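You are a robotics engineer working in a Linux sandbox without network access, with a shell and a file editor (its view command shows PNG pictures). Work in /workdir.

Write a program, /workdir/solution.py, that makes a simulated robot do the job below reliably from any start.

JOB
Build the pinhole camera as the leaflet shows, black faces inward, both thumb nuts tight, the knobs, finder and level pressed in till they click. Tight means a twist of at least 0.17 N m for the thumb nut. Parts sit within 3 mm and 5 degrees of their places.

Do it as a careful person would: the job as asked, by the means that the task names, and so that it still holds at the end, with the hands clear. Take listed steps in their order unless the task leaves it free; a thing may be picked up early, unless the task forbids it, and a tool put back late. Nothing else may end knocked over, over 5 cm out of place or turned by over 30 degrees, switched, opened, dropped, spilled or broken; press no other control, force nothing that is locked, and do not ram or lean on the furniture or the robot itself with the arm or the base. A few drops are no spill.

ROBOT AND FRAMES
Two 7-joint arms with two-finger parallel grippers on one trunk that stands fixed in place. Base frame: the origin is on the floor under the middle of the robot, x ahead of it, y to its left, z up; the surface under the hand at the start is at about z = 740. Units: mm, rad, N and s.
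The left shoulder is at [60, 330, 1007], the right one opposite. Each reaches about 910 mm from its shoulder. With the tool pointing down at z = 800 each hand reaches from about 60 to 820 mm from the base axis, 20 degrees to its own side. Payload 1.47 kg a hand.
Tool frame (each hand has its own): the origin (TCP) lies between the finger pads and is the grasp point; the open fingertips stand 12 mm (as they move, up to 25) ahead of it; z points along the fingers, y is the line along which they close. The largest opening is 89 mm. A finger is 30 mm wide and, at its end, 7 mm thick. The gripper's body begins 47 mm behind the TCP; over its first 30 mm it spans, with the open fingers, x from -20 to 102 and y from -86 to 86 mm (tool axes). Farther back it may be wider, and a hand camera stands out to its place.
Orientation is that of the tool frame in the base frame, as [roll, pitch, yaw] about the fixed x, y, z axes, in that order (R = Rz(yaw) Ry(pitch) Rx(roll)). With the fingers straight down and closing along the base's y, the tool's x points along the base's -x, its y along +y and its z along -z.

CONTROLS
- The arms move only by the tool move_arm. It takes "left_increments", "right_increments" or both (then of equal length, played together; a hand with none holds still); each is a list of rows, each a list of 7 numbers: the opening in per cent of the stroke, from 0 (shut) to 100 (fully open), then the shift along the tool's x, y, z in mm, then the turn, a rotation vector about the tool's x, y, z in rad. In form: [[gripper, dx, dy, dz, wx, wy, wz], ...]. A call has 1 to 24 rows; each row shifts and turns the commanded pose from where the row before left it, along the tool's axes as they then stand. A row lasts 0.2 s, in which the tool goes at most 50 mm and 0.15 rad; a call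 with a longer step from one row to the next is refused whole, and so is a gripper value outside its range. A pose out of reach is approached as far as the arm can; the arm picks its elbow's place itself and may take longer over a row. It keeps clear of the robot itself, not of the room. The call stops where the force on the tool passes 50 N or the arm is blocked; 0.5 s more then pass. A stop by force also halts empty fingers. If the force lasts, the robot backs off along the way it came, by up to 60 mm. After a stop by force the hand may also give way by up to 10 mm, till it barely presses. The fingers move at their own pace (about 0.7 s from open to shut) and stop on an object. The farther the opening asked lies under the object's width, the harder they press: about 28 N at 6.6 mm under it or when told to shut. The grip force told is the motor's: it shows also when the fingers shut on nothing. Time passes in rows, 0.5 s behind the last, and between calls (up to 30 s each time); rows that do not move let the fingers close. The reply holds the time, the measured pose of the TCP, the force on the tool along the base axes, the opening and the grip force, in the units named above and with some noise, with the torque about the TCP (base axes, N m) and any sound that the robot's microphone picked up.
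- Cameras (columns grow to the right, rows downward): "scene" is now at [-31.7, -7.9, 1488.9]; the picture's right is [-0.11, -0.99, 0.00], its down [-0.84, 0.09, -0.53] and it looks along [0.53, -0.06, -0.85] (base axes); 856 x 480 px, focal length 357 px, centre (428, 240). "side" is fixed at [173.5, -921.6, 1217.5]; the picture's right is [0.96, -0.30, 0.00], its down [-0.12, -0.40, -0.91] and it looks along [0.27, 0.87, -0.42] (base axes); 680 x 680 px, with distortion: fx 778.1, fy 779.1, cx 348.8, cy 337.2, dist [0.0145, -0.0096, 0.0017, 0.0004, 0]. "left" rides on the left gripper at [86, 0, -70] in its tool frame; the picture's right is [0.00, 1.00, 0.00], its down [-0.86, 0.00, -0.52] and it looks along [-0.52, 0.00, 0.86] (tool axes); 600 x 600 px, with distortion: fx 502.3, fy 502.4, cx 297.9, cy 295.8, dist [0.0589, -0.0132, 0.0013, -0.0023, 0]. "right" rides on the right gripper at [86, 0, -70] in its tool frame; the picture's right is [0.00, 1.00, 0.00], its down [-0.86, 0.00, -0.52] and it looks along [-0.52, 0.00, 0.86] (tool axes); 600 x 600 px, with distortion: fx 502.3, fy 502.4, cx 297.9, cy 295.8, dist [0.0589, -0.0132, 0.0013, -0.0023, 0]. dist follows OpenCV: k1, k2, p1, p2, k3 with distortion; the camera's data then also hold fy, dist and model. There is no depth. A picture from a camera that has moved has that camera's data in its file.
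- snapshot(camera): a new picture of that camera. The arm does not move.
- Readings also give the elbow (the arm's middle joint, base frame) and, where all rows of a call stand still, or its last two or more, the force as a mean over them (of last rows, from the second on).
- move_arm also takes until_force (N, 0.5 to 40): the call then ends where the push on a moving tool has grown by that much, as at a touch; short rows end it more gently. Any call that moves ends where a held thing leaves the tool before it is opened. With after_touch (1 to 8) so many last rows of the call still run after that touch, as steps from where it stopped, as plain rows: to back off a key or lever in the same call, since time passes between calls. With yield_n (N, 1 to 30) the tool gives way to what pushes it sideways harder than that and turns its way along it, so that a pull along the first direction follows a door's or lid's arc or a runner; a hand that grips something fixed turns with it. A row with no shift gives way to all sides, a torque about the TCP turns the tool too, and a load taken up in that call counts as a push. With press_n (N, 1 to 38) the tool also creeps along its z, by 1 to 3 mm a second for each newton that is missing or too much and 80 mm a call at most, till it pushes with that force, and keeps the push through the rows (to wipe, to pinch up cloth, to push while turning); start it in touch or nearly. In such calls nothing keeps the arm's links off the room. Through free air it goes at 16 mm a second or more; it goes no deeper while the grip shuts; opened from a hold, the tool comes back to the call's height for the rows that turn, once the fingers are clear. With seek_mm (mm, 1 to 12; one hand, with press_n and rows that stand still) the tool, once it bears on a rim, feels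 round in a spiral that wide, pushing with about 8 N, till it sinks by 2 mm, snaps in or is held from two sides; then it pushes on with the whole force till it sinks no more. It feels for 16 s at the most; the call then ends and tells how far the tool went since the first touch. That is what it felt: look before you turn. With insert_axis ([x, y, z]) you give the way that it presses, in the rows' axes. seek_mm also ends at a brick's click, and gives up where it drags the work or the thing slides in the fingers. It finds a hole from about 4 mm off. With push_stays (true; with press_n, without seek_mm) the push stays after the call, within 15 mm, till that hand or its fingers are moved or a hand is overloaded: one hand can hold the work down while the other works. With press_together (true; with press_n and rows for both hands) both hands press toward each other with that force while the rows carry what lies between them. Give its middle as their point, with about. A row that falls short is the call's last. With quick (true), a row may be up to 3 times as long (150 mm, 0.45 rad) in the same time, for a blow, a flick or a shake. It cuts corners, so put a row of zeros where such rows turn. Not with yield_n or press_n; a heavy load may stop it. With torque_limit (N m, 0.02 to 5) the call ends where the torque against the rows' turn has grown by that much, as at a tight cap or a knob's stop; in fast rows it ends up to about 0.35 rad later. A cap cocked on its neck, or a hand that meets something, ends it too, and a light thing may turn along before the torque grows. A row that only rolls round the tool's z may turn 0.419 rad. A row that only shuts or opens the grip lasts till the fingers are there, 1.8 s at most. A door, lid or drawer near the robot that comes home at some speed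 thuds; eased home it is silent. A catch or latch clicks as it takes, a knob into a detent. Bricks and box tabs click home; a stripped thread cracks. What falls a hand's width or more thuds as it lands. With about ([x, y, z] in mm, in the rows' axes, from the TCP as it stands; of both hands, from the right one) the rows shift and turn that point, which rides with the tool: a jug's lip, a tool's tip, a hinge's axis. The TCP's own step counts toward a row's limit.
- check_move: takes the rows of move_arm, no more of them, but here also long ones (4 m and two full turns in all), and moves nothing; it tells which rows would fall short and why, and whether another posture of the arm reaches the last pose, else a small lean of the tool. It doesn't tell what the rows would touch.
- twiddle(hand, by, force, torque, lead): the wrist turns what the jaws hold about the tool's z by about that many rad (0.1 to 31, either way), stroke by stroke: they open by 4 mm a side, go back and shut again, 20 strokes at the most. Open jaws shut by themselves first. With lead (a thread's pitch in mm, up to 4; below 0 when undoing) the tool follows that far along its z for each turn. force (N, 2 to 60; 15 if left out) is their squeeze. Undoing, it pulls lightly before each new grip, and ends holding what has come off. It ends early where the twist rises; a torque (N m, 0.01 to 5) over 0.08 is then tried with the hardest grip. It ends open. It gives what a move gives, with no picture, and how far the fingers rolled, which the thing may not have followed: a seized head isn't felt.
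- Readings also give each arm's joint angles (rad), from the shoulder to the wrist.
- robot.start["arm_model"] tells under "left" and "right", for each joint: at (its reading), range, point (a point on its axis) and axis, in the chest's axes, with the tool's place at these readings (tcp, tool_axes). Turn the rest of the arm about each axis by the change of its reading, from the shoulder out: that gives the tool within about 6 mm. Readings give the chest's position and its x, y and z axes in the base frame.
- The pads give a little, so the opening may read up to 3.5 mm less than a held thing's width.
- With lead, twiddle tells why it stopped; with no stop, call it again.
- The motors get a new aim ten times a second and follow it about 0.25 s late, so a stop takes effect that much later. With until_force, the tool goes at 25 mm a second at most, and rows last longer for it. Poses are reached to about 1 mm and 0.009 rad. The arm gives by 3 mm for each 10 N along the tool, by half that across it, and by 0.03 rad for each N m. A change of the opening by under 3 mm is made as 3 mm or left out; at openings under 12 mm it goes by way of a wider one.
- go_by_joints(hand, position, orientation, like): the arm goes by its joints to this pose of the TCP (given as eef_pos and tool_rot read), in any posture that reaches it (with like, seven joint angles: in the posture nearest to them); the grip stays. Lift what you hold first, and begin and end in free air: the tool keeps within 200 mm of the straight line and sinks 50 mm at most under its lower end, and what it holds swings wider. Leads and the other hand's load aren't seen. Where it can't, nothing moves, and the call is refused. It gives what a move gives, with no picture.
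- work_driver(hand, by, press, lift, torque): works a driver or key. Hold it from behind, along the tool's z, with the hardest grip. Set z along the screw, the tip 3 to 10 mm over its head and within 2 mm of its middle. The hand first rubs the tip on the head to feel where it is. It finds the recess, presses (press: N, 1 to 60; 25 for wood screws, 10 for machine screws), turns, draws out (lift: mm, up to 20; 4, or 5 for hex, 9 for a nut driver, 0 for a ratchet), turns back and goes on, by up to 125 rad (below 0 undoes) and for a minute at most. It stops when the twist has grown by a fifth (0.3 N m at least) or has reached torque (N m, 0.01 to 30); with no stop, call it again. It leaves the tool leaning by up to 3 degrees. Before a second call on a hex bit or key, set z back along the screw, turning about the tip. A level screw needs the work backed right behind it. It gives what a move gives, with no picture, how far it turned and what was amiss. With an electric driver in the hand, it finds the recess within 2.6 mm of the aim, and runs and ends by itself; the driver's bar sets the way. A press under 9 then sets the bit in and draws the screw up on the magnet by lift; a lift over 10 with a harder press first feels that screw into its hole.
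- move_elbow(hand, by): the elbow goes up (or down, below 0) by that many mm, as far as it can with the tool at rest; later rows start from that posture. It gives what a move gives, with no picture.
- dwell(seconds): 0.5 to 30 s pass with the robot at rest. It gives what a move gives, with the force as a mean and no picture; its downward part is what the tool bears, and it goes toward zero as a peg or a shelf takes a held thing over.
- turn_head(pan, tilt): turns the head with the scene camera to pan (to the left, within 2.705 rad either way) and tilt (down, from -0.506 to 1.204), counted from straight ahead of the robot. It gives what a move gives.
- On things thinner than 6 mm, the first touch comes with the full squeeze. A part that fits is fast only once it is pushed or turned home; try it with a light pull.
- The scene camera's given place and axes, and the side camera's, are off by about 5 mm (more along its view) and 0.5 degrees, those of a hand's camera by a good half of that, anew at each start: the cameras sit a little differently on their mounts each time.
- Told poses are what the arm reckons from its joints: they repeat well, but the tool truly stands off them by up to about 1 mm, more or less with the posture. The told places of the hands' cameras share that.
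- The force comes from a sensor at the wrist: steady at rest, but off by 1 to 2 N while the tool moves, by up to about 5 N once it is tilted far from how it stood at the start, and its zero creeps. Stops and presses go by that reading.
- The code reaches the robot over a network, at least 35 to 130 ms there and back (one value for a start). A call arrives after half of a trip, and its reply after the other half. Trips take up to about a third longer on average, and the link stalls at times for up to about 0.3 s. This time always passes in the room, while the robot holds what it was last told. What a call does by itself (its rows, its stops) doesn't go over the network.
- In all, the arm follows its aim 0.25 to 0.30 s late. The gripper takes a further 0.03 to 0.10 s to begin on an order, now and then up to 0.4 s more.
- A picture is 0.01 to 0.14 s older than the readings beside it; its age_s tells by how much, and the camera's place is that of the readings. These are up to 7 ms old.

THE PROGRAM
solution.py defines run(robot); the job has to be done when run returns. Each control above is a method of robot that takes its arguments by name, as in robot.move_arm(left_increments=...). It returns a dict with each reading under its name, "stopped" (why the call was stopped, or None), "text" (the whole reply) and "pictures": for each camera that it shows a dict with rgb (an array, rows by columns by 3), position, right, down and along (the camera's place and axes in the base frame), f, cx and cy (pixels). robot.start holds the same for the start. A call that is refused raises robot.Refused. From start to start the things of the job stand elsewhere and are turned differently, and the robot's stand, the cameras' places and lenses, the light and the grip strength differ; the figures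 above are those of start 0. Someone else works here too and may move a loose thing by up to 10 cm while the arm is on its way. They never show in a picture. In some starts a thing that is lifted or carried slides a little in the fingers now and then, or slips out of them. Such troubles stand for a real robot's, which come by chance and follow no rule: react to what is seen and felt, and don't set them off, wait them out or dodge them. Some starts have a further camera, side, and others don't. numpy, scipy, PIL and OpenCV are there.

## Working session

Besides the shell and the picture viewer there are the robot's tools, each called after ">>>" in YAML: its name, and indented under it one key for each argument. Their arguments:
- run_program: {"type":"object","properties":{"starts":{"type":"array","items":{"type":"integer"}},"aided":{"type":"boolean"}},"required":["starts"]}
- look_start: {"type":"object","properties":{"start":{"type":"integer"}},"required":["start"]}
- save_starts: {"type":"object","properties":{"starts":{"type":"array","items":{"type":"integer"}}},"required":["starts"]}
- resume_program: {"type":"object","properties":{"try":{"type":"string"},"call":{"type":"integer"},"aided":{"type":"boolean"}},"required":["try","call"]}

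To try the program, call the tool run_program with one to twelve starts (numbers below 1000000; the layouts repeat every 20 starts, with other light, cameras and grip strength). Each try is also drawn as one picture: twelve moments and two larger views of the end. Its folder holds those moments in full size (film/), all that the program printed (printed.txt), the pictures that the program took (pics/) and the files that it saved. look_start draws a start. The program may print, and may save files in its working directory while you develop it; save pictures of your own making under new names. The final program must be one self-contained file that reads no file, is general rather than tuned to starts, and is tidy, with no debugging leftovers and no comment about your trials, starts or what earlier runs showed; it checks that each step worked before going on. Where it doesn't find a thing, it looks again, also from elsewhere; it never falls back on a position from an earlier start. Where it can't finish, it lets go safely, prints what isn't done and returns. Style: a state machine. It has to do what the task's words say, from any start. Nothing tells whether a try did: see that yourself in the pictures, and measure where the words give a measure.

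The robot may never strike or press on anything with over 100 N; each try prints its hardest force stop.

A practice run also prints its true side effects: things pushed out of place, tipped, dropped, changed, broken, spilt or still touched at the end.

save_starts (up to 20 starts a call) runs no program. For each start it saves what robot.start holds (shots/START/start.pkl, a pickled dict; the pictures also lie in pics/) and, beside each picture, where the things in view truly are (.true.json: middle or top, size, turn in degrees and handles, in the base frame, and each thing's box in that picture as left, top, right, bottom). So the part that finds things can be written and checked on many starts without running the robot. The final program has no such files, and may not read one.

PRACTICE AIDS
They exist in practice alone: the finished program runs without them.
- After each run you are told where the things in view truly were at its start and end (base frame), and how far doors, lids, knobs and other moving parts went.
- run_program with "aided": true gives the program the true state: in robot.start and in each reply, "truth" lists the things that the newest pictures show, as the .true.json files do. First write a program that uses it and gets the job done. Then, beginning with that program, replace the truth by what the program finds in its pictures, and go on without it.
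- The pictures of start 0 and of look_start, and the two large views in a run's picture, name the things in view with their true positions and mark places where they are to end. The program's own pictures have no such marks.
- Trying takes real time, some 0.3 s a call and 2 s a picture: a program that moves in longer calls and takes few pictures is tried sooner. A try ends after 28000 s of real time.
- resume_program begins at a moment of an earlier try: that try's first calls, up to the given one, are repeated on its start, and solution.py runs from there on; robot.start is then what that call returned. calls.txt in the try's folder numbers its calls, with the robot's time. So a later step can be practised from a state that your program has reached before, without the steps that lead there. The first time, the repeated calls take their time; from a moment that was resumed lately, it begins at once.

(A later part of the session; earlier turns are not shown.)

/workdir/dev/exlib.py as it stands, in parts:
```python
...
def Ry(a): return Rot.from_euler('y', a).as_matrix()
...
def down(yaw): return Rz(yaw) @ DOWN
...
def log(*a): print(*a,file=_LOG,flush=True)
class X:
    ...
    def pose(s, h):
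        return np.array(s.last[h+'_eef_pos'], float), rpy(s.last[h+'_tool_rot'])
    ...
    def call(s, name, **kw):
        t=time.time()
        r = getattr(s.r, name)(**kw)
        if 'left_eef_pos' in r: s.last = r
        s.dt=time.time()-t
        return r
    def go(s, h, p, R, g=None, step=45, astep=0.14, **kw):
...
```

```bash
cd /workdir/dev; cat lib0.py show.py tr1.py exlib.py; python -c "
import json;d=json.load(open('/workdir/shots/0/pics/000_scene.true.json'));print(json.dumps(d)[:2500])"; ls /workdir/shots/0 /workdir/shots/0/pics
```

```text
import pickle, os
D=os.path.dirname(os.path.abspath(__file__))
for f in ('p00_head','p01_geom','p02_shape','p03_parts','p04_view'):
    exec(compile(open(f'{D}/{f}.py').read(),f,'exec'))
from show import *
np.set_printoptions(precision=2,suppress=True,linewidth=160)
def LV(p,err=None): return View(pickle.load(open(p,'rb')),err)
def overlay(view,items,crop=None,s=3,g=0.7,others=(),pad=12):
    pts=[]
    for k,(sh,T) in enumerate(items):
        P,Dd=view.outline(sh,T,[it for j,it in enumerate(items) if j!=k]+list(others))
        pts.append(view.project(apply(T,P)))
    if crop is None:
        a=np.vstack(pts); crop=(max(0,int(a[:,0].min())-pad),max(0,int(a[:,1].min())-pad),int(a[:,0].max())+pad,int(a[:,1].max())+pad)
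    x0,y0,x1,y1=crop
    im=np.ascontiguousarray(up(gam(view.rgb[y0:y1,x0:x1],g),s))
    cols=[(255,0,0),(0,255,255),(255,255,0),(255,0,255),(0,255,0),(80,80,255)]
    for k,uv in enumerate(pts):
        for u,v in uv:
            cv2.circle(im,(int(((u-x0+.5)*s-.5)*16),int(((v-y0+.5)*s-.5)*16)),12,cols[k%6],-1,cv2.LINE_AA,4)
    return im

def bundle(build,params,free,views,T,freedom,mount=np.zeros(6),mount_sd=None,view_sd=None,reaches=(8,5,3,3),others=(),psd=3.0,verbose=True,frame=np.eye(3)):
    """joint fit of model parameters, pose, mount error, and per-view offsets"""
    params=dict(params); p0=dict(params); T0=T; tot=np.zeros(6); m=np.array(mount,float); m0=m.copy(); nv=len(views); vo=np.zeros((nv,6))
    about=T[:3,3].copy(); nf=len(free)
    sd=np.concatenate([np.full(nf,psd),freedom,mount_sd if mount_sd is not None else np.zeros(6),np.tile(view_sd if view_sd is not None else np.zeros(6),nv)])
    stiff=1/np.maximum(sd,1e-7)**2
    def setv():
        for k,v in enumerate(views):
            v.T=twist(vo[k],np.eye(3),about)@v.told@pose(m[:3],rot(m[3:]))
    setv()
    for reach in reaches:
      for width in (0.6*reach,0.35*reach):
        sh=build(**params); shs=[build(**{**params,k:params[k]+1e-4}) for k in free]
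        x=np.concatenate([[params[k]-p0[k] for k in free],tot,m-m0,vo.ravel()])
        H=np.diag(stiff); b=stiff*x; res=[]
        for k,v in enumerate(views):
            tr=Track(v,sh,T,others,reach)
            if not len(tr.P): continue
            W,miss,w,g=tr.match(T,width)
            eye=apply(inv(T),v.eye); P=sh.edges(eye)[0]
            from scipy.spatial import cKDTree
            J=np.zeros((len(W),len(sd)))
            for j,s2 in enumerate(shs):
                P2=s2.edges(eye)[0]; dd,ix=cKDTree(P2).query(tr.P)
                dP=(P2[ix]-tr.P)/1e-4; dP[dd>1e-2]=0
                J[:,j]=((dP@T[:3,:3].T)*g).sum(1)
            J[:,nf:nf+6]=np.hstack([g@frame,cross(W-about,g)@frame])
            R=v.T[:3,:3]
            J[:,nf+6:nf+12]=-np.hstack([g@R,cross(W-v.eye,g)@R])
            J[:,nf+12+6*k:nf+18+6*k]=-np.hstack([g,cross(W-about,g)])
            ww=w/(0.4*width)**2/3
            H+=(J.T*ww)@J; b+=J.T@(ww*miss); res.append((np.sqrt((w*miss**2).sum()/w.sum()),w.mean()))
        dx=-np.linalg.solve(H,b)
        for j,k in enumerate(free): params[k]+=dx[j]
        tot+=dx[nf:nf+6]; m+=dx[nf+6:nf+12]; vo+=dx[nf+12:].reshape(nv,6)
        T=twist(tot,frame,about)@T0; setv()
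    if verbose:
        C=np.sqrt(np.diag(np.linalg.inv(H)))
        print(', '.join(f'{k}={params[k]:.2f}' for j,k in enumerate(free)))
        print('pose',T[:3,3],np.degrees(rotvec(T)),'mount',m[:3],np.degrees(m[3:]),'rms,q',np.mean(res,0))
    return params,T,m,vo
import inspect
def defaults(f): return {k:v.default for k,v in inspect.signature(f).parameters.items()}
def M6(m): return pose(m[:3],rot(m[3:]))
def yawp(p,deg): return pose(p,rot((0,0,math.radians(deg))))
VS=[.5,.5,.5,.0007,.0007,.0007]
import pickle,sys,numpy as np,cv2
from PIL import Image
def L(p):
    if p.endswith('.pkl'): return pickle.load(open(p,'rb'))['rgb']
    return np.array(Image.open(p).convert('RGB'))
def gam(a,g=0.7): return (255*(a/255.)**g).astype(np.uint8)
def mont(ims,cols,out):
    h=max(i.shape[0] for i in ims); w=max(i.shape[1] for i in ims)
    rows=(len(ims)+cols-1)//cols
    M=np.zeros((rows*h,cols*w,3),np.uint8)
    for j,i in enumerate(ims): M[(j//cols)*h:(j//cols)*h+i.shape[0],(j%cols)*w:(j%cols)*w+i.shape[1]]=i
    Image.fromarray(M).save(out)
def up(a,s): return cv2.resize(a,None,fx=s,fy=s,interpolation=cv2.INTER_CUBIC)
from lib0 import *
import json
NM={'camera base':'base','light baffle':'baffle','film roller':'roller','empty spool':'spool','sliding shutter':'shutter'}
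def truth_items(things):
    out=[]
    for x in things:
        k=KINDS[NM.get(x['name'],x['name'])]; R=rot((0,0,math.radians(x['yaw'])))
        if x['tilt']>20:
            if k.name!='front panel': continue
            out.append((k,[pose(np.array(x['centre'])-R@rot(r)@k.shape.middle,R@rot(r)) for r in (FACE,BACK)])); continue
        T=pose(x['centre'][:2]+[x['foot_top_z'][0]],R); out.append((k,[T]))
        if k.name=='window panel': T=T@inv(SLOTS['rack'][4][1]); T[2,3]=740; out.append((KINDS['rack'],[T]))
        if k.name=='top plate': T=T@inv(SLOTS['tray'][2][1]); T[2,3]=740; out.append((KINDS['tray'],[T]))
    return out
def matref(rgb):
    a=LINEAR[rgb[::4,::4]].reshape(-1,3)+1e-4
    m=(a[:,1]>1.25*a[:,0])&(a[:,1]>1.05*a[:,2])&(a[:,1]>.02)
    return np.median(a[m],0),m.mean()
if __name__=='__main__':
  for i in range(0,40,3):
    s=pickle.load(open(f'../shots/{i}/start.pkl','rb'))
    print(i,'side' in s['pictures'],[ (c,(matref(s['pictures'][c]['rgb'])[0]*100).round(1).tolist(),round(float(matref(s['pictures'][c]['rgb'])[1]),2)) for c in ('left','right','scene')], s['pictures']['left']['f'],s['pictures']['left']['rgb'].shape,s['pictures']['scene']['f'])
  ims=[pickle.load(open(f'../shots/{i}/start.pkl','rb'))['pictures'][c]['rgb'][::2,::2] for i in range(20,30) for c in('left','right')]
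  mont(ims,5,'../v/a.png')
import math, time, pickle
import numpy as np, cv2
from scipy.spatial.transform import Rotation as Rot

def rpy(v): return Rot.from_euler('xyz', v).as_matrix()
def Rz(a): return Rot.from_euler('z', a).as_matrix()
def Ry(a): return Rot.from_euler('y', a).as_matrix()
def Rx(a): return Rot.from_euler('x', a).as_matrix()
DOWN = np.diag([-1., 1., -1.])
def down(yaw): return Rz(yaw) @ DOWN
CAM_P = np.array([86., 0, -70]); CAM_R = np.array([[0,1.,0],[-.8557,0,-.5175],[-.5175,0,.8557]]).T

_LOG=open('log.txt','a')
def log(*a): print(*a,file=_LOG,flush=True)
class X:
    def __init__(s, robot):
        s.r = robot; s.last = robot.start; s.grip = {'left':100,'right':100}; s.n=0
    def pose(s, h):
        return np.array(s.last[h+'_eef_pos'], float), rpy(s.last[h+'_tool_rot'])
    def rows(s, p0, R0, p1, R1, g, step=45, astep=0.14):
        rv = Rot.from_matrix(R0.T @ R1).as_rotvec()
        n = max(1, int(math.ceil(max(np.linalg.norm(p1-p0)/step, np.linalg.norm(rv)/astep))))
        out = []; R = R0
        for i in range(n):
            d = R.T @ ((p1-p0)/n)
            out.append([float(g), *map(float,d), *map(float, rv/n)])
            R = R @ Rot.from_rotvec(rv/n).as_matrix()
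        return out
    def call(s, name, **kw):
        t=time.time()
        r = getattr(s.r, name)(**kw)
        if 'left_eef_pos' in r: s.last = r
        s.dt=time.time()-t
        return r
    def go(s, h, p, R, g=None, step=45, astep=0.14, **kw):
        if g is not None: s.grip[h]=g
        p0,R0 = s.pose(h)
        rows = s.rows(p0,R0,np.array(p,float),R,s.grip[h],step,astep)
        for i in range(0,len(rows),24):
            r = s.call('move_arm', **{h+'_increments': rows[i:i+24]}, **kw)
            if r['stopped']: log('STOP', r['stopped']); break
        p1,R1 = s.pose(h)
        log(h,'go',np.round(p,1),'err',np.round(p1-p,1),np.round(Rot.from_matrix(R1@R.T).as_rotvec(),3),'t',r['time'],'real %.2f'%s.dt, 'J',r[h+'_joint angles'], 'F', r[h+'_ft_force'], 'gap', r[h+'_finger_gap'])
        return r
    def snap(s, c, name):
        r = s.call('snapshot', camera=c)
        p = r['pictures'][c]
        d = {k:(np.array(p[k]) if k=='rgb' else p[k]) for k in p.keys()}
        d['read']={k:v for k,v in s.last.items() if k not in ('pictures','arm_model')}
        pickle.dump(d, open(name+'.pkl','wb'))
        return d
    def look(s, h, target, dist, az, el, name):
        """camera looks at target from dist, along azimuth az, depression el (deg)"""
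        az=math.radians(az); el=math.radians(el)
        along=np.array([math.cos(az)*math.cos(el), math.sin(az)*math.cos(el), -math.sin(el)])
        right=np.array([-math.sin(az), math.cos(az), 0.])
        dn=np.cross(along,right)
        R=np.column_stack([right,dn,along]) @ CAM_R.T
        p=np.array(target)-along*dist-R@CAM_P
        s.go(h,p,R)
        return s.snap(h,name)
{"time_s": 0.0, "things": [{"name": "camera base", "centre": [430.0, -100.0, 790.0], "size": [180.0, 80.0, 101.0], "yaw": -90.0, "tilt": 0, "foot_top_z": [740.0, 841.0], "box": [402, 211, 480, 256]}, {"name": "end block", "centre": [330.0, -160.0, 775.0], "size": [20.0, 66.0, 70.0], "yaw": 109.0, "tilt": 0, "foot_top_z": [740.0, 810.0], "box": [461, 245, 486, 286]}, {"name": "light baffle", "centre": [441.0, 315.0, 778.0], "size": [8.0, 29.0, 68.0], "yaw": -13.0, "tilt": 0, "foot_top_z": [744.0, 812.0], "box": [249, 232, 271, 248]}, {"name": "film roller", "centre": [356.0, -448.0, 790.0], "size": [10.0, 10.0, 64.0], "yaw": -91.0, "tilt": 0, "foot_top_z": [758.0, 822.0], "box": [588, 232, 604, 250]}, {"name": "end block", "centre": [587.0, -80.0, 775.0], "size": [20.0, 66.0, 70.0], "yaw": 77.0, "tilt": 0, "foot_top_z": [740.0, 810.0], "box": [420, 163, 431, 200]}, {"name": "light baffle", "centre": [424.0, 237.0, 778.0], "size": [8.0, 29.0, 68.0], "yaw": -13.0, "tilt": 0, "foot_top_z": [744.0, 812.0], "box": [284, 235, 305, 251]}, {"name": "film roller", "centre": [354.0, -508.0, 790.0], "size": [10.0, 10.0, 64.0], "yaw": -91.0, "tilt": 0, "foot_top_z": [758.0, 822.0], "box": [612, 230, 630, 248]}, {"name": "film roll", "centre": [256.0, 193.0, 772.0], "size": [25.0, 25.0, 65.0], "yaw": -66.0, "tilt": 0, "foot_top_z": [740.0, 805.0], "box": [300, 302, 321, 324]}, {"name": "empty spool", "centre":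 [399.0, 130.0, 794.0], "size": [25.0, 25.0, 65.0], "yaw": -103.0, "tilt": 0, "foot_top_z": [762.0, 827.0], "box": [332, 234, 349, 258]}, {"name": "front panel", "centre": [509.0, 254.0, 779.0], "size": [149.0, 18.0, 70.0], "yaw": -103.0, "tilt": 0, "foot_top_z": [744.0, 813.0], "box": [256, 203, 324, 224]}, {"name": "window panel", "centre": [583.0, 237.0, 779.0], "size": [149.0, 6.0, 70.0], "yaw": -103.0, "tilt": 0, "foot_top_z": [744.0, 813.0], "box": [267, 179, 332, 200]}, {"name": "pinhole plate", "centre": [476.0, 112.0, 778.0], "size": [30.0, 3.0, 69.0], "yaw": -103.0, "tilt": 1, "foot_top_z": [744.0, 813.0], "box": [341, 213, 358, 227]}, {"name": "sliding shutter", "centre": [549.0, 96.0, 792.0], "size": [30.0, 8.0, 96.0], "yaw": -103.0, "tilt": 2, "foot_top_z": [744.0, 840.0], "box": [347, 180, 365, 203]}, {"name": "top plate", "centre": [498.0, -416.0, 772.0], "size": [180.0, 56.0, 8.0], "yaw": -91.0, "tilt": 0, "foot_top_z": [768.0, 776.0], "box": [523, 187, 599, 211]}, {"name": "thumb nut", "centre": [501.0, 12.0, 747.0], "size": [25.0, 25.0, 14.0], "ya
/workdir/shots/0:
pics
start.pkl

/workdir/shots/0/pics:
000_left.json
000_left.png
000_left.true.json
000_right.json
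000_right.png
000_right.true.json
000_scene.json
000_scene.png
000_scene.true.json
000_side.json
000_side.png
000_side.true.json
```

View /workdir/start0/pics/000_scene.png

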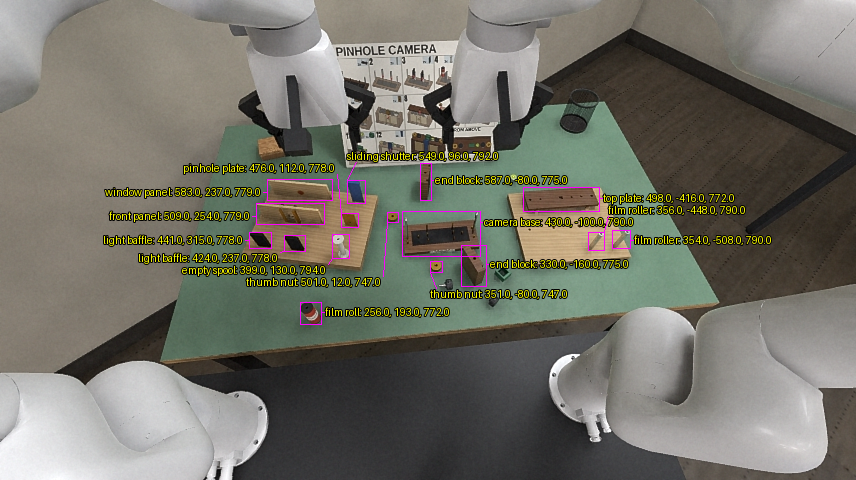

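View /workdir/start0/pics/000_side.png

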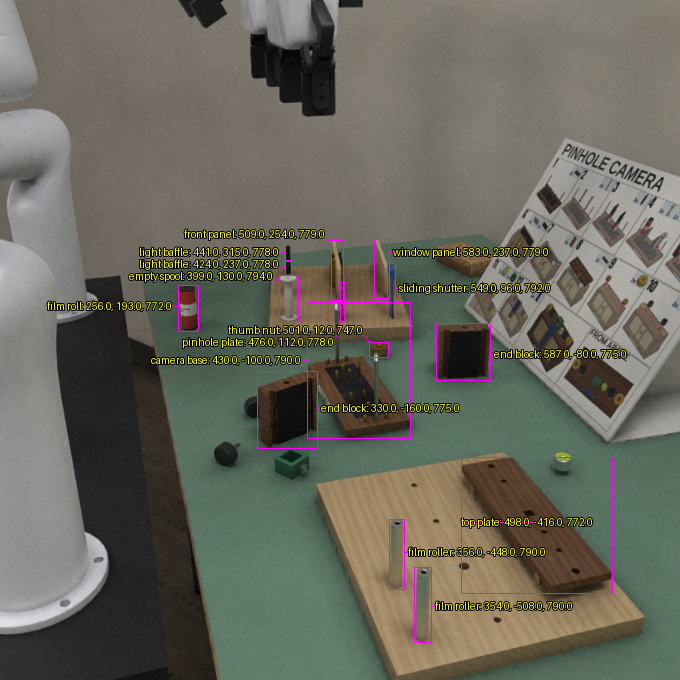

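```bash
cd /workdir/dev; python -c "
import pickle,json,numpy as np
s=pickle.load(open('../shots/0/start.pkl','rb'))
print([k for k in s]); print(json.dumps(s['arm_model']['left']))
for i in range(20):
    s=pickle.load(open(f'../shots/{i}/start.pkl','rb'))
    t=json.load(open(f'../shots/{i}/pics/000_scene.true.json'))['things']
    b=[x for x in t if x['name']=='camera base'][0]
    print(i,b['centre'],b['yaw'],b['foot_top_z'],s['chest position'],s['left_eef_pos'],s['right_eef_pos'],s['left_joint angles'][6],s['right_joint angles'][6])
"; grep -n "" ../runs/006_start0/log.txt | head -60 | cut -c1-200
```

```text
['stopped', 'text', 'time', 'left_eef_pos', 'left_tool_rot', 'left_ft_force', 'left_moment', 'left_finger_gap', 'left_gripper_force', 'left_joint angles', 'left_elbow', 'right_eef_pos', 'right_tool_rot', 'right_ft_force', 'right_moment', 'right_finger_gap', 'right_gripper_force', 'right_joint angles', 'right_elbow', 'chest position', 'chest axes', 'head pan, tilt', 'pictures', 'arm_model']
{"at": [0.86516, -0.26494, -0.19321, 1.87536, -0.05079, 1.52681, -2.46022], "range": [[-3.05433, 3.05433], [-2.02458, 2.05949], [-3.05433, 3.05433], [-0.05236, 3.15905], [-3.05433, 3.05433], [-1.65806, 3.10669], [-3.05433, 3.05433]], "point": [[60.0, 330.0, 0.0], [60.0, 330.0, 0.0], [10.2, 388.4, 282.8], [50.2, 357.1, 296.3], [321.2, 142.6, 358.4], [321.2, 142.6, 358.4], [380.2, 94.8, 261.4]], "axis": [[0.0, 0.0, -1.0], [0.7612, 0.6485, 0.0], [0.1698, -0.1993, -0.9651], [0.6269, 0.7775, -0.0503], [-0.7763, 0.6288, 0.0443], [0.6294, 0.7771, 0.0004], [0.0, -0.0005, 1.0]], "slides": [false, false, false, false, false, false, false], "tcp": [380.2, 94.9, 111.6], "tool_axes": [[-1.0, -0.0006, 0.0], [-0.0006, 1.0, 0.0005], [0.0, 0.0005, -1.0]]}
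0 [430.0, -100.0, 790.0] -90.0 [740.0, 841.0] [0.2, 0.0, 1007.0] [380.2, 95.1, 1118.6] [366.3, -140.4, 1118.1] -2.461 -2.429
1 [464.0, 74.0, 790.0] 88.0 [740.0, 841.0] [-0.1, 0.1, 1006.9] [470.2, 301.8, 1018.1] [436.1, -154.4, 1038.7] -2.698 -2.461
2 [437.0, 84.0, 790.0] -153.0 [740.0, 841.0] [0.3, -0.0, 1006.9] [378.6, 266.0, 1125.2] [388.8, -47.2, 1092.0] -2.669 -2.442
3 [493.0, -31.0, 790.0] -133.0 [740.0, 841.0] [0.1, 0.0, 1006.8] [440.7, 139.2, 1062.7] [426.0, -181.4, 1073.8] -2.576 -2.435
4 [526.0, -84.0, 790.0] 1.0 [740.0, 841.0] [0.2, 0.0, 1007.1] [433.2, 163.2, 1074.9] [429.1, -172.9, 1032.3] -2.669 -2.442
5 [426.0, 107.0, 790.0] -100.0 [740.0, 841.0] [0.1, 0.0, 1007.0] [362.0, 434.4, 1098.0] [389.8, 37.5, 1081.8] 2.649 -2.299
6 [272.0, -122.0, 790.0] 80.0 [740.0, 841.0] [-0.0, -0.2, 1007.0] [411.4, 213.4, 1027.6] [374.6, -117.0, 1067.9] -2.368 -2.445
7 [450.0, 171.0, 790.0] 2.0 [740.0, 841.0] [0.0, -0.1, 1007.0] [419.1, 356.9, 1016.8] [388.0, -51.2, 1115.3] 2.747 -2.449
8 [362.0, -24.0, 790.0] 0.0 [740.0, 841.0] [0.1, 0.0, 1006.8] [363.3, 146.8, 1095.6] [378.7, -98.1, 1122.7] -2.421 -2.454
9 [541.0, -52.0, 790.0] 81.0 [740.0, 841.0] [0.0, -0.1, 1007.0] [378.1, 100.7, 1111.0] [430.3, -267.2, 1025.4] -2.505 -2.353
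10 [461.0, 34.0, 790.0] -75.0 [740.0, 841.0] [-0.1, 0.1, 1006.8] [329.0, 211.4, 1127.2] [383.3, -79.6, 1078.6] -2.388 -2.463
11 [454.0, 28.0, 790.0] 165.0 [740.0, 841.0] [-0.1, -0.1, 1006.9] [383.8, 257.2, 1104.7] [383.7, -78.9, 1059.5] -2.339 -2.463
12 [483.0, -54.0, 790.0] -161.0 [740.0, 841.0] [-0.0, -0.1, 1006.9] [354.7, 165.4, 1099.6] [413.7, -207.8, 1051.5] -2.48 -2.419
13 [493.0, -57.0, 790.0] -91.0 [740.0, 841.0] [-0.0, -0.2, 1007.2] [424.2, 184.3, 1076.7] [417.8, -200.0, 1025.5] -2.693 -2.419
14 [286.0, -178.0, 790.0] -97.0 [740.0, 841.0] [0.1, -0.0, 1007.1] [496.4, 91.9, 1072.2] [418.8, -331.7, 1048.5] -2.627 2.656
15 [506.0, -61.0, 790.0] 103.0 [740.0, 841.0] [-0.1, 0.0, 1007.0] [428.6, 174.8, 1040.1] [412.2, -209.2, 1067.6] -2.679 -2.428
16 [527.0, -121.0, 790.0] -100.0 [740.0, 841.0] [0.0, -0.0, 1006.9] [383.5, 75.3, 1108.4] [440.9, -351.3, 1043.7] -2.452 2.772
17 [333.0, -130.0, 790.0] 18.0 [740.0, 841.0] [0.1, -0.1, 1007.0] [430.9, 168.1, 1043.5] [362.0, -149.9, 1104.6] -2.674 -2.45
18 [476.0, -67.0, 790.0] 10.0 [740.0, 841.0] [0.0, -0.1, 1006.9] [416.9, 201.6, 1049.6] [449.6, -214.2, 1087.3] -2.707 -2.337
19 [470.0, 20.0, 790.0] -1.0 [740.0, 841.0] [0.1, -0.0, 1006.9] [345.6, 184.3, 1124.1] [367.1, -136.5, 1091.8] -2.498 -2.433
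1:left go [ 380  400 1118] err [ 0.7 -0.7  0. ] [-0.001  0.    -0.001] t 2.9 real 2.31 J [0.728, -0.66, -0.614, 2.049, -0.363, 1.653, -2.951] F [-0.4, 0.0, 0.1] gap 88.8
2:right go [ 280 -350  900] err [-0.9  0.2 -0.6] [ 0.004  0.001 -0.001] t 5.1 real 1.95 J [0.415, -1.0, -0.499, 2.915, -0.443, 1.203, -1.845] F [-0.4, -0.1, -0.6] gap 88.8
3:arrive 5.1 [279.1, -349.8, 899.4] [3.14, -0.004, 2.141] F [-0.4, -0.1, -0.6] gap 88.8 None real 1.95
4:dwell 6.1 [279.6, -349.6, 899.9] [3.14, 0.0, 2.145] F [-0.1, 0.4, -0.1] gap 88.8 None real 1.40
5:dwell 7.2 [279.5, -349.6, 899.9] [3.14, 0.0, 2.145] F [0.0, 0.1, 0.0] gap 88.8 None real 0.72
6:dict_keys(['stopped', 'text', 'time', 'left_eef_pos', 'left_tool_rot', 'left_ft_force', 'left_mean force', 'left_moment', 'left_finger_gap', 'left_gripper_force', 'left_joint angles', 'left_elbow', 
7:zero 8.0 [279.5, -349.6, 899.9] [3.14, 0.0, 2.145] F [-0.1, 0.1, -0.3] gap 88.8 None real 0.70
8:zero 8.8 [279.5, -349.6, 899.9] [3.14, 0.0, 2.145] F [-0.3, 0.0, -0.2] gap 88.8 None real 0.75
9:zero 9.6 [279.5, -349.6, 899.9] [3.14, 0.0, 2.145] F [0.1, 0.3, 0.0] gap 88.8 None real 0.69
10:x+.3 10.4 [279.5, -349.6, 899.9] [3.14, 0.0, 2.145] F [-0.1, 0.3, -0.1] gap 88.8 None real 0.62
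11:x+.3 11.2 [279.5, -349.6, 899.9] [3.14, 0.0, 2.145] F [0.0, 0.3, 0.2] gap 88.8 None real 1.41
12:x+.3 12.0 [278.4, -349.6, 900.0] [3.14, 0.0, 2.145] F [-0.1, 0.2, 0.0] gap 88.8 None real 0.71
13:z+1 12.8 [278.6, -349.5, 898.9] [-3.141, 0.0, 2.145] F [0.2, 0.2, -0.1] gap 88.8 None real 0.73
14:z+1 13.6 [278.3, -349.4, 897.7] [3.14, 0.0, 2.145] F [-0.1, 0.1, -0.2] gap 88.8 None real 0.84
15:z+1 14.4 [278.4, -349.4, 896.5] [3.14, 0.0, 2.145] F [-0.1, 0.0, 0.0] gap 88.8 None real 0.74
16:wx 15.2 [278.3, -349.4, 896.5] [3.14, 0.0, 2.145] F [-0.1, 0.1, 0.1] gap 88.8 None real 0.78
17:wx 16.1 [278.5, -349.3, 896.5] [-3.13, 0.001, 2.145] F [-0.1, 0.1, -0.2] gap 88.8 None real 0.88
18:right go [ 280 -350  900] err [0.  0.5 0.6] [ 0.    -0.    -0.006] t 16.9 real 1.40 J [0.415, -0.997, -0.494, 2.911, -0.442, 1.203, -1.838] F [-0.3, 0.3, -0.2] gap 88.8
19:right go [ 280 -350  900] err [ 0.  -0.6 -0.6] [ 0.    -0.     0.003] t 17.7 real 0.81 J [0.415, -0.997, -0.499, 2.913, -0.447, 1.199, -1.847] F [-0.3, 0.2, -0.1] gap 88.8
20:right go [ 280 -350  900] err [0.1 0.4 0.5] [ 0.001 -0.001 -0.006] t 18.5 real 0.79 J [0.415, -0.997, -0.494, 2.911, -0.442, 1.203, -1.838] F [-0.4, 0.1, -0.4] gap 88.8
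21:right go [ 280 -350  900] err [0.1 0.4 0.4] [ 0.001 -0.001  0.003] t 19.3 real 0.79 J [0.417, -0.997, -0.496, 2.909, -0.443, 1.203, -1.845] F [-0.4, 0.0, 0.0] gap 88.8
22:right go [ 280 -350  790] err [-0.7 -0.1 -0.7] [0.001 0.002 0.003] t 21.5 real 2.66 J [0.386, -0.604, -0.696, 3.081, -0.641, 0.654, -1.826] F [-0.4, 0.1, -0.1] gap 0.0
23:right go [ 280 -350  790] err [0.1 0.  0.8] [ 0.002  0.001 -0.006] t 22.3 real 1.50 J [0.386, -0.607, -0.693, 3.079, -0.637, 0.658, -1.819] F [-0.2, 0.2, 0.0] gap 0.0
24:touch 24.4 [280.8, -350.4, 764.2] [-3.14, -0.002, 2.136] F [-0.5, -0.1, 0.7] gap 0.0 stopped in row 7 (right hand): the force on the tool changed by as much as was asked; the commanded pose now lie
25:time: 24.4
26:left_eef_pos: [380.3, 399.1, 1118.3]
27:left_tool_rot: [-3.141, 0.0, 3.141]
28:left_ft_force: [-0.1, 0.0, 0.2]
29:left_moment: [-0.01, -0.01, 0.01]
30:left_finger_gap: 88.8
31:left_gripper_force: 0.1
32:left_joint angles: [0.728, -0.661, -0.613, 2.049, -0.363, 1.653, -2.951]
33:left_elbow: [-28.9, 450.1, 1264.9]
34:right_eef_pos: [280.8, -350.4, 764.2]
35:right_tool_rot: [-3.14, -0.002, 2.136]
36:right_ft_force: [-0.5, -0.1, 0.7]
37:right_moment: [-0.01, -0.03, 0.0]
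38:right_finger_gap: 0.0
39:right_gripper_force: 19.6
40:right_joint angles: [0.414, -0.421, -0.744, 3.086, -0.665, 0.464, -1.81]
41:right_elbow: [-3.0, -395.7, 1290.0]
42:right joints allow a turn about the tool's z of: [5.585, -1.571]
43:chest position: [0.2, 0.0, 1007.0]
44:chest axes: [[1.0, 0.0, 0.0], [0.0, 1.0, 0.0], [0.0, 0.0, 1.0]]
45:head pan, tilt: [-0.112, 1.012]
46:stopped in row 7 (right hand): the force on the tool changed by as much as was asked; the commanded pose now lies on the row's line, as far along as the tool got
47:dwell 25.4 [280.7, -350.5, 764.2] [3.141, -0.002, 2.136] F [-0.2, 0.4, 0.2] gap 0.0 None real 0.93
48:zero 26.2 [280.7, -350.5, 764.2] [3.141, -0.002, 2.136] F [-0.3, 0.1, 0.3] gap 0.0 None real 0.88
49:z+1 27.3 [280.7, -350.4, 764.1] [3.141, 0.0, 2.136] F [-1.6, 0.5, 3.5] gap 0.0 None real 1.07
50:z+1 28.1 [280.7, -350.4, 764.1] [-3.14, 0.0, 2.136] F [-3.0, 0.5, 7.1] gap 0.0 None real 1.31
51:press 29.3 [280.8, -350.4, 764.1] [-3.14, 0.0, 2.136] F [-5.5, 0.5, 14.5] gap 0.0 None real 1.45
52:time: 29.3
53:left_eef_pos: [380.1, 399.3, 1118.3]
54:left_tool_rot: [-3.141, 0.0, 3.141]
55:left_ft_force: [0.0, -0.2, 0.1]
56:left ['stopped', 'text', 'time', 'chest position', 'chest axes', 'head pan, tilt', 'pictures']
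57:zero 30.1 [280.8, -350.4, 764.1] [-3.14, 0.0, 2.136] F [-5.7, 0.8, 14.6] gap 0.0 None real 0.93
58:z-10 30.9 [280.1, -350.6, 769.6] [3.141, -0.002, 2.136] F [0.2, 0.1, -0.4] gap 0.0 None real 0.98
59:touch slow 33.0 [280.7, -350.3, 764.4] [3.141, -0.002, 2.136] F [-0.4, 0.4, 0.1] gap 0.0 stopped in row 8 (right hand): the force on the tool changed by as much as was asked; the commanded pose now
60:up 34.4 [280.0, -349.6, 923.7] [3.14, 0.002, 2.136] F [-0.1, 0.4, -0.1] gap 0.0 None real 2.33
```

```bash
cd /workdir/dev; cat > ex5.py <<'EOF'
def run(robot):
    x=X(robot); h='right'
    x.go(h,(380,-300,900),down(-0.7))
    x.call('dwell',seconds=1)
    def step(dp,dw,tag):
        p,R=x.pose(h)
        r=x.call('move_arm',right_increments=[[100,*(R.T@dp),*(R.T@dw)],[100,0,0,0,0,0,0]])
        p,R=x.pose(h)
        log(tag,np.round(p,1).tolist(),np.round(Rot.from_matrix(R@down(-0.7).T).as_rotvec()*1000,0).tolist(),r[h+'_joint angles'])
    z=np.zeros(3)
    for i in range(22): step(np.array([.3,.2,.25]),z,'t')
    for i in range(8): step(-np.array([.3,.2,.25]),z,'tb')
    for i in range(20): step(z,np.array([.002,.0015,.0025]),'r')
    for i in range(8): step(z,-np.array([.002,.0015,.0025]),'rb')
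    x.go(h,(450,-250,900),down(0.3)@Ry(0.6))
    for i in range(14): step(np.array([.3,.2,.25]),z,'t2')
    for i in range(14): step(z,np.array([.002,.0015,.0025]),'r2')
EOF
cat exlib.py ex5.py > ../solution.py
```

```text
(no output)
```

>>> run_program:
  starts: [0]

```text
start 0: the program ran to its end; ended at 93 s after 89 calls; force stops 0; side effects: none; picture: runs/008_start0/film.png
truly, at the start (base frame, mm): camera base middle [430.0, -100.0, 790.0], turned -90.0 degrees; end block middle [330.0, -160.0, 775.0], turned 109.0 degrees; light baffle middle [441.0, 315.0, 778.0], turned -13.0 degrees; film roller middle [356.0, -448.0, 790.0], turned -91.0 degrees; end block middle [587.0, -80.0, 775.0], turned 77.0 degrees; light baffle middle [424.0, 237.0, 778.0], turned -13.0 degrees; film roller middle [354.0, -508.0, 790.0], turned -91.0 degrees; film roll middle [256.0, 193.0, 772.0], turned -66.0 degrees; empty spool middle [399.0, 130.0, 794.0], turned -103.0 degrees; front panel middle [509.0, 254.0, 779.0], turned -103.0 degrees; window panel middle [583.0, 237.0, 779.0], turned -103.0 degrees; pinhole plate middle [476.0, 112.0, 778.0], turned -103.0 degrees; sliding shutter middle [549.0, 96.0, 792.0], turned -103.0 degrees; top plate middle [498.0, -416.0, 772.0], turned -91.0 degrees; thumb nut middle [501.0, 12.0, 747.0], turned -26.0 degrees; thumb nut middle [351.0, -80.0, 747.0], turned 151.0 degrees
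truly, at the end (base frame, mm): camera base middle [430.0, -100.0, 790.0], turned -90.0 degrees; end block middle [330.0, -160.0, 775.0], turned 109.0 degrees; light baffle middle [441.0, 315.0, 778.0], turned -13.0 degrees; film roller middle [356.0, -448.0, 790.0], turned -91.0 degrees; end block middle [587.0, -80.0, 775.0], turned 77.0 degrees; light baffle middle [424.0, 237.0, 778.0], turned -13.0 degrees; film roller middle [354.0, -508.0, 790.0], turned -91.0 degrees; film roll middle [256.0, 193.0, 772.0], turned -66.0 degrees; empty spool middle [399.0, 130.0, 794.0], turned -103.0 degrees; front panel middle [509.0, 254.0, 779.0], turned -103.0 degrees; window panel middle [583.0, 237.0, 779.0], turned -103.0 degrees; pinhole plate middle [476.0, 112.0, 778.0], turned -103.0 degrees; sliding shutter middle [549.0, 96.0, 792.0], turned -103.0 degrees; top plate middle [498.0, -416.0, 772.0], turned -91.0 degrees; thumb nut middle [501.0, 12.0, 747.0], turned -26.0 degrees; thumb nut middle [351.0, -80.0, 747.0], turned 151.0 degrees
```

```bash
cd /workdir; cut -d'[' -f1-3 runs/008_start0/log.txt | cut -c1-90
```

```text
right go [ 380 -300  900] err [-1.1 -0.7 -0.3] 
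t [380.0, -300.3, 900.1] [1.0, -2.0, 1.0] 
t [380.5, -299.1, 900.1] [1.0, -2.0, 1.0] 
t [380.5, -299.1, 900.1] [1.0, -2.0, 1.0] 
t [380.5, -299.1, 900.1] [1.0, -2.0, 1.0] 
t [381.3, -299.1, 901.2] [1.0, -2.0, 1.0] 
t [381.3, -299.1, 901.2] [1.0, -2.0, 1.0] 
t [381.3, -299.1, 901.2] [1.0, -2.0, 1.0] 
t [381.4, -298.3, 901.1] [1.0, -2.0, 1.0] 
t [382.5, -298.6, 902.1] [1.0, -2.0, 1.0] 
t [382.5, -298.6, 902.1] [1.0, -2.0, 1.0] 
t [382.5, -298.6, 902.1] [1.0, -2.0, 1.0] 
t [382.5, -298.6, 902.1] [1.0, -2.0, 1.0] 
t [383.5, -297.7, 902.0] [1.0, -2.0, 1.0] 
t [383.4, -297.7, 902.0] [1.0, -2.0, 1.0] 
t [383.7, -297.5, 903.1] [1.0, -2.0, 1.0] 
t [383.6, -297.5, 903.0] [1.0, -2.0, 1.0] 
t [384.6, -296.7, 903.1] [1.0, -2.0, 1.0] 
t [384.5, -296.7, 903.0] [1.0, -2.0, 1.0] 
t [384.5, -296.7, 903.0] [1.0, -2.0, 1.0] 
t [384.5, -296.6, 904.1] [1.0, -2.0, 1.0] 
t [385.6, -296.9, 904.0] [1.0, -2.0, 1.0] 
t [385.5, -296.8, 903.9] [1.0, -2.0, 1.0] 
tb [385.5, -296.8, 904.0] [1.0, -2.0, 1.0] 
tb [385.5, -296.8, 903.9] [1.0, -2.0, 1.0] 
tb [384.3, -296.8, 904.0] [1.0, -2.0, 1.0] 
tb [384.4, -296.8, 902.9] [1.0, -2.0, 1.0] 
tb [384.4, -296.7, 903.0] [1.0, -2.0, 1.0] 
tb [384.0, -297.0, 903.0] [1.0, -2.0, 1.0] 
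tb [384.0, -297.0, 903.0] [1.0, -2.0, 1.0] 
tb [383.1, -297.9, 903.0] [1.0, -2.0, 1.0] 
r [383.1, -297.9, 903.1] [1.0, -2.0, 1.0] 
r [383.3, -297.9, 903.1] [0.0, 6.0, 1.0] 
r [383.2, -297.9, 903.0] [0.0, 6.0, 1.0] 
r [383.2, -298.0, 903.0] [9.0, 5.0, 10.0] 
r [383.2, -298.0, 903.0] [9.0, 5.0, 10.0] 
r [383.2, -298.0, 903.0] [9.0, 5.0, 10.0] 
r [383.7, -298.1, 902.5] [11.0, 13.0, 19.0] 
r [383.6, -298.1, 902.5] [11.0, 13.0, 19.0] 
r [383.5, -298.2, 902.4] [19.0, 13.0, 19.0] 
r [383.6, -298.2, 902.5] [19.0, 13.0, 19.0] 
r [383.6, -298.2, 902.5] [20.0, 14.0, 28.0] 
r [383.8, -298.2, 902.5] [20.0, 22.0, 27.0] 
r [383.7, -298.2, 902.5] [20.0, 22.0, 27.0] 
r [383.7, -298.3, 902.5] [30.0, 21.0, 36.0] 
r [383.7, -298.3, 902.5] [30.0, 21.0, 36.0] 
r [383.7, -298.3, 902.5] [30.0, 21.0, 36.0] 
r [383.6, -298.0, 902.5] [31.0, 29.0, 37.0] 
r [383.6, -298.1, 902.5] [38.0, 29.0, 46.0] 
r [383.6, -298.1, 902.5] [38.0, 29.0, 46.0] 
r [383.6, -298.1, 902.5] [38.0, 29.0, 46.0] 
rb [383.6, -298.1, 902.5] [38.0, 29.0, 46.0] 
rb [383.6, -298.1, 902.5] [38.0, 29.0, 46.0] 
rb [383.6, -298.1, 902.5] [38.0, 29.0, 46.0] 
rb [383.7, -298.0, 902.5] [30.0, 30.0, 36.0] 
rb [383.8, -297.9, 902.7] [29.0, 20.0, 36.0] 
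rb [383.5, -298.0, 902.5] [29.0, 20.0, 36.0] 
rb [383.6, -298.0, 902.5] [29.0, 20.0, 36.0] 
rb [383.5, -298.0, 902.5] [30.0, 20.0, 28.0] 
right go [ 450 -250  900] err [ 0.4 -0.2  0. ] 
t2 [450.5, -249.6, 900.0] [121.0, 620.0, 968.0] 
t2 [450.5, -249.6, 900.0] [120.0, 618.0, 969.0] 
t2 [450.6, -249.5, 901.2] [120.0, 618.0, 969.0] 
t2 [450.6, -248.4, 901.1] [120.0, 618.0, 969.0] 
t2 [451.6, -248.7, 901.2] [120.0, 618.0, 969.0] 
t2 [451.6, -248.7, 901.2] [120.0, 618.0, 969.0] 
t2 [451.6, -248.7, 901.2] [120.0, 618.0, 969.0] 
t2 [451.5, -248.6, 902.2] [120.0, 618.0, 969.0] 
t2 [452.8, -247.9, 901.9] [120.0, 618.0, 969.0] 
t2 [452.7, -248.0, 901.9] [120.0, 618.0, 969.0] 
t2 [452.9, -247.9, 903.3] [120.0, 618.0, 969.0] 
t2 [452.8, -247.9, 903.2] [120.0, 618.0, 969.0] 
t2 [453.9, -246.9, 902.9] [120.0, 620.0, 968.0] 
t2 [453.9, -247.0, 903.0] [121.0, 618.0, 968.0] 
r2 [453.9, -247.0, 903.0] [121.0, 618.0, 968.0] 
r2 [453.9, -247.0, 903.0] [121.0, 618.0, 968.0] 
r2 [453.9, -246.8, 904.2] [118.0, 619.0, 977.0] 
r2 [453.9, -246.8, 903.2] [124.0, 613.0, 980.0] 
r2 [453.8, -246.8, 903.2] [124.0, 613.0, 980.0] 
r2 [453.8, -246.7, 903.1] [127.0, 623.0, 989.0] 
r2 [453.9, -246.8, 903.1] [128.0, 623.0, 987.0] 
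r2 [453.8, -246.8, 903.1] [128.0, 623.0, 987.0] 
r2 [453.8, -246.9, 904.0] [134.0, 616.0, 992.0] 
r2 [454.0, -246.8, 904.0] [137.0, 626.0, 999.0] 
r2 [453.8, -246.8, 904.0] [137.0, 626.0, 999.0] 
r2 [453.8, -246.9, 904.0] [137.0, 626.0, 999.0] 
r2 [453.8, -246.7, 904.0] [139.0, 624.0, 1007.0] 
r2 [453.9, -246.8, 903.9] [140.0, 624.0, 1005.0] 
```

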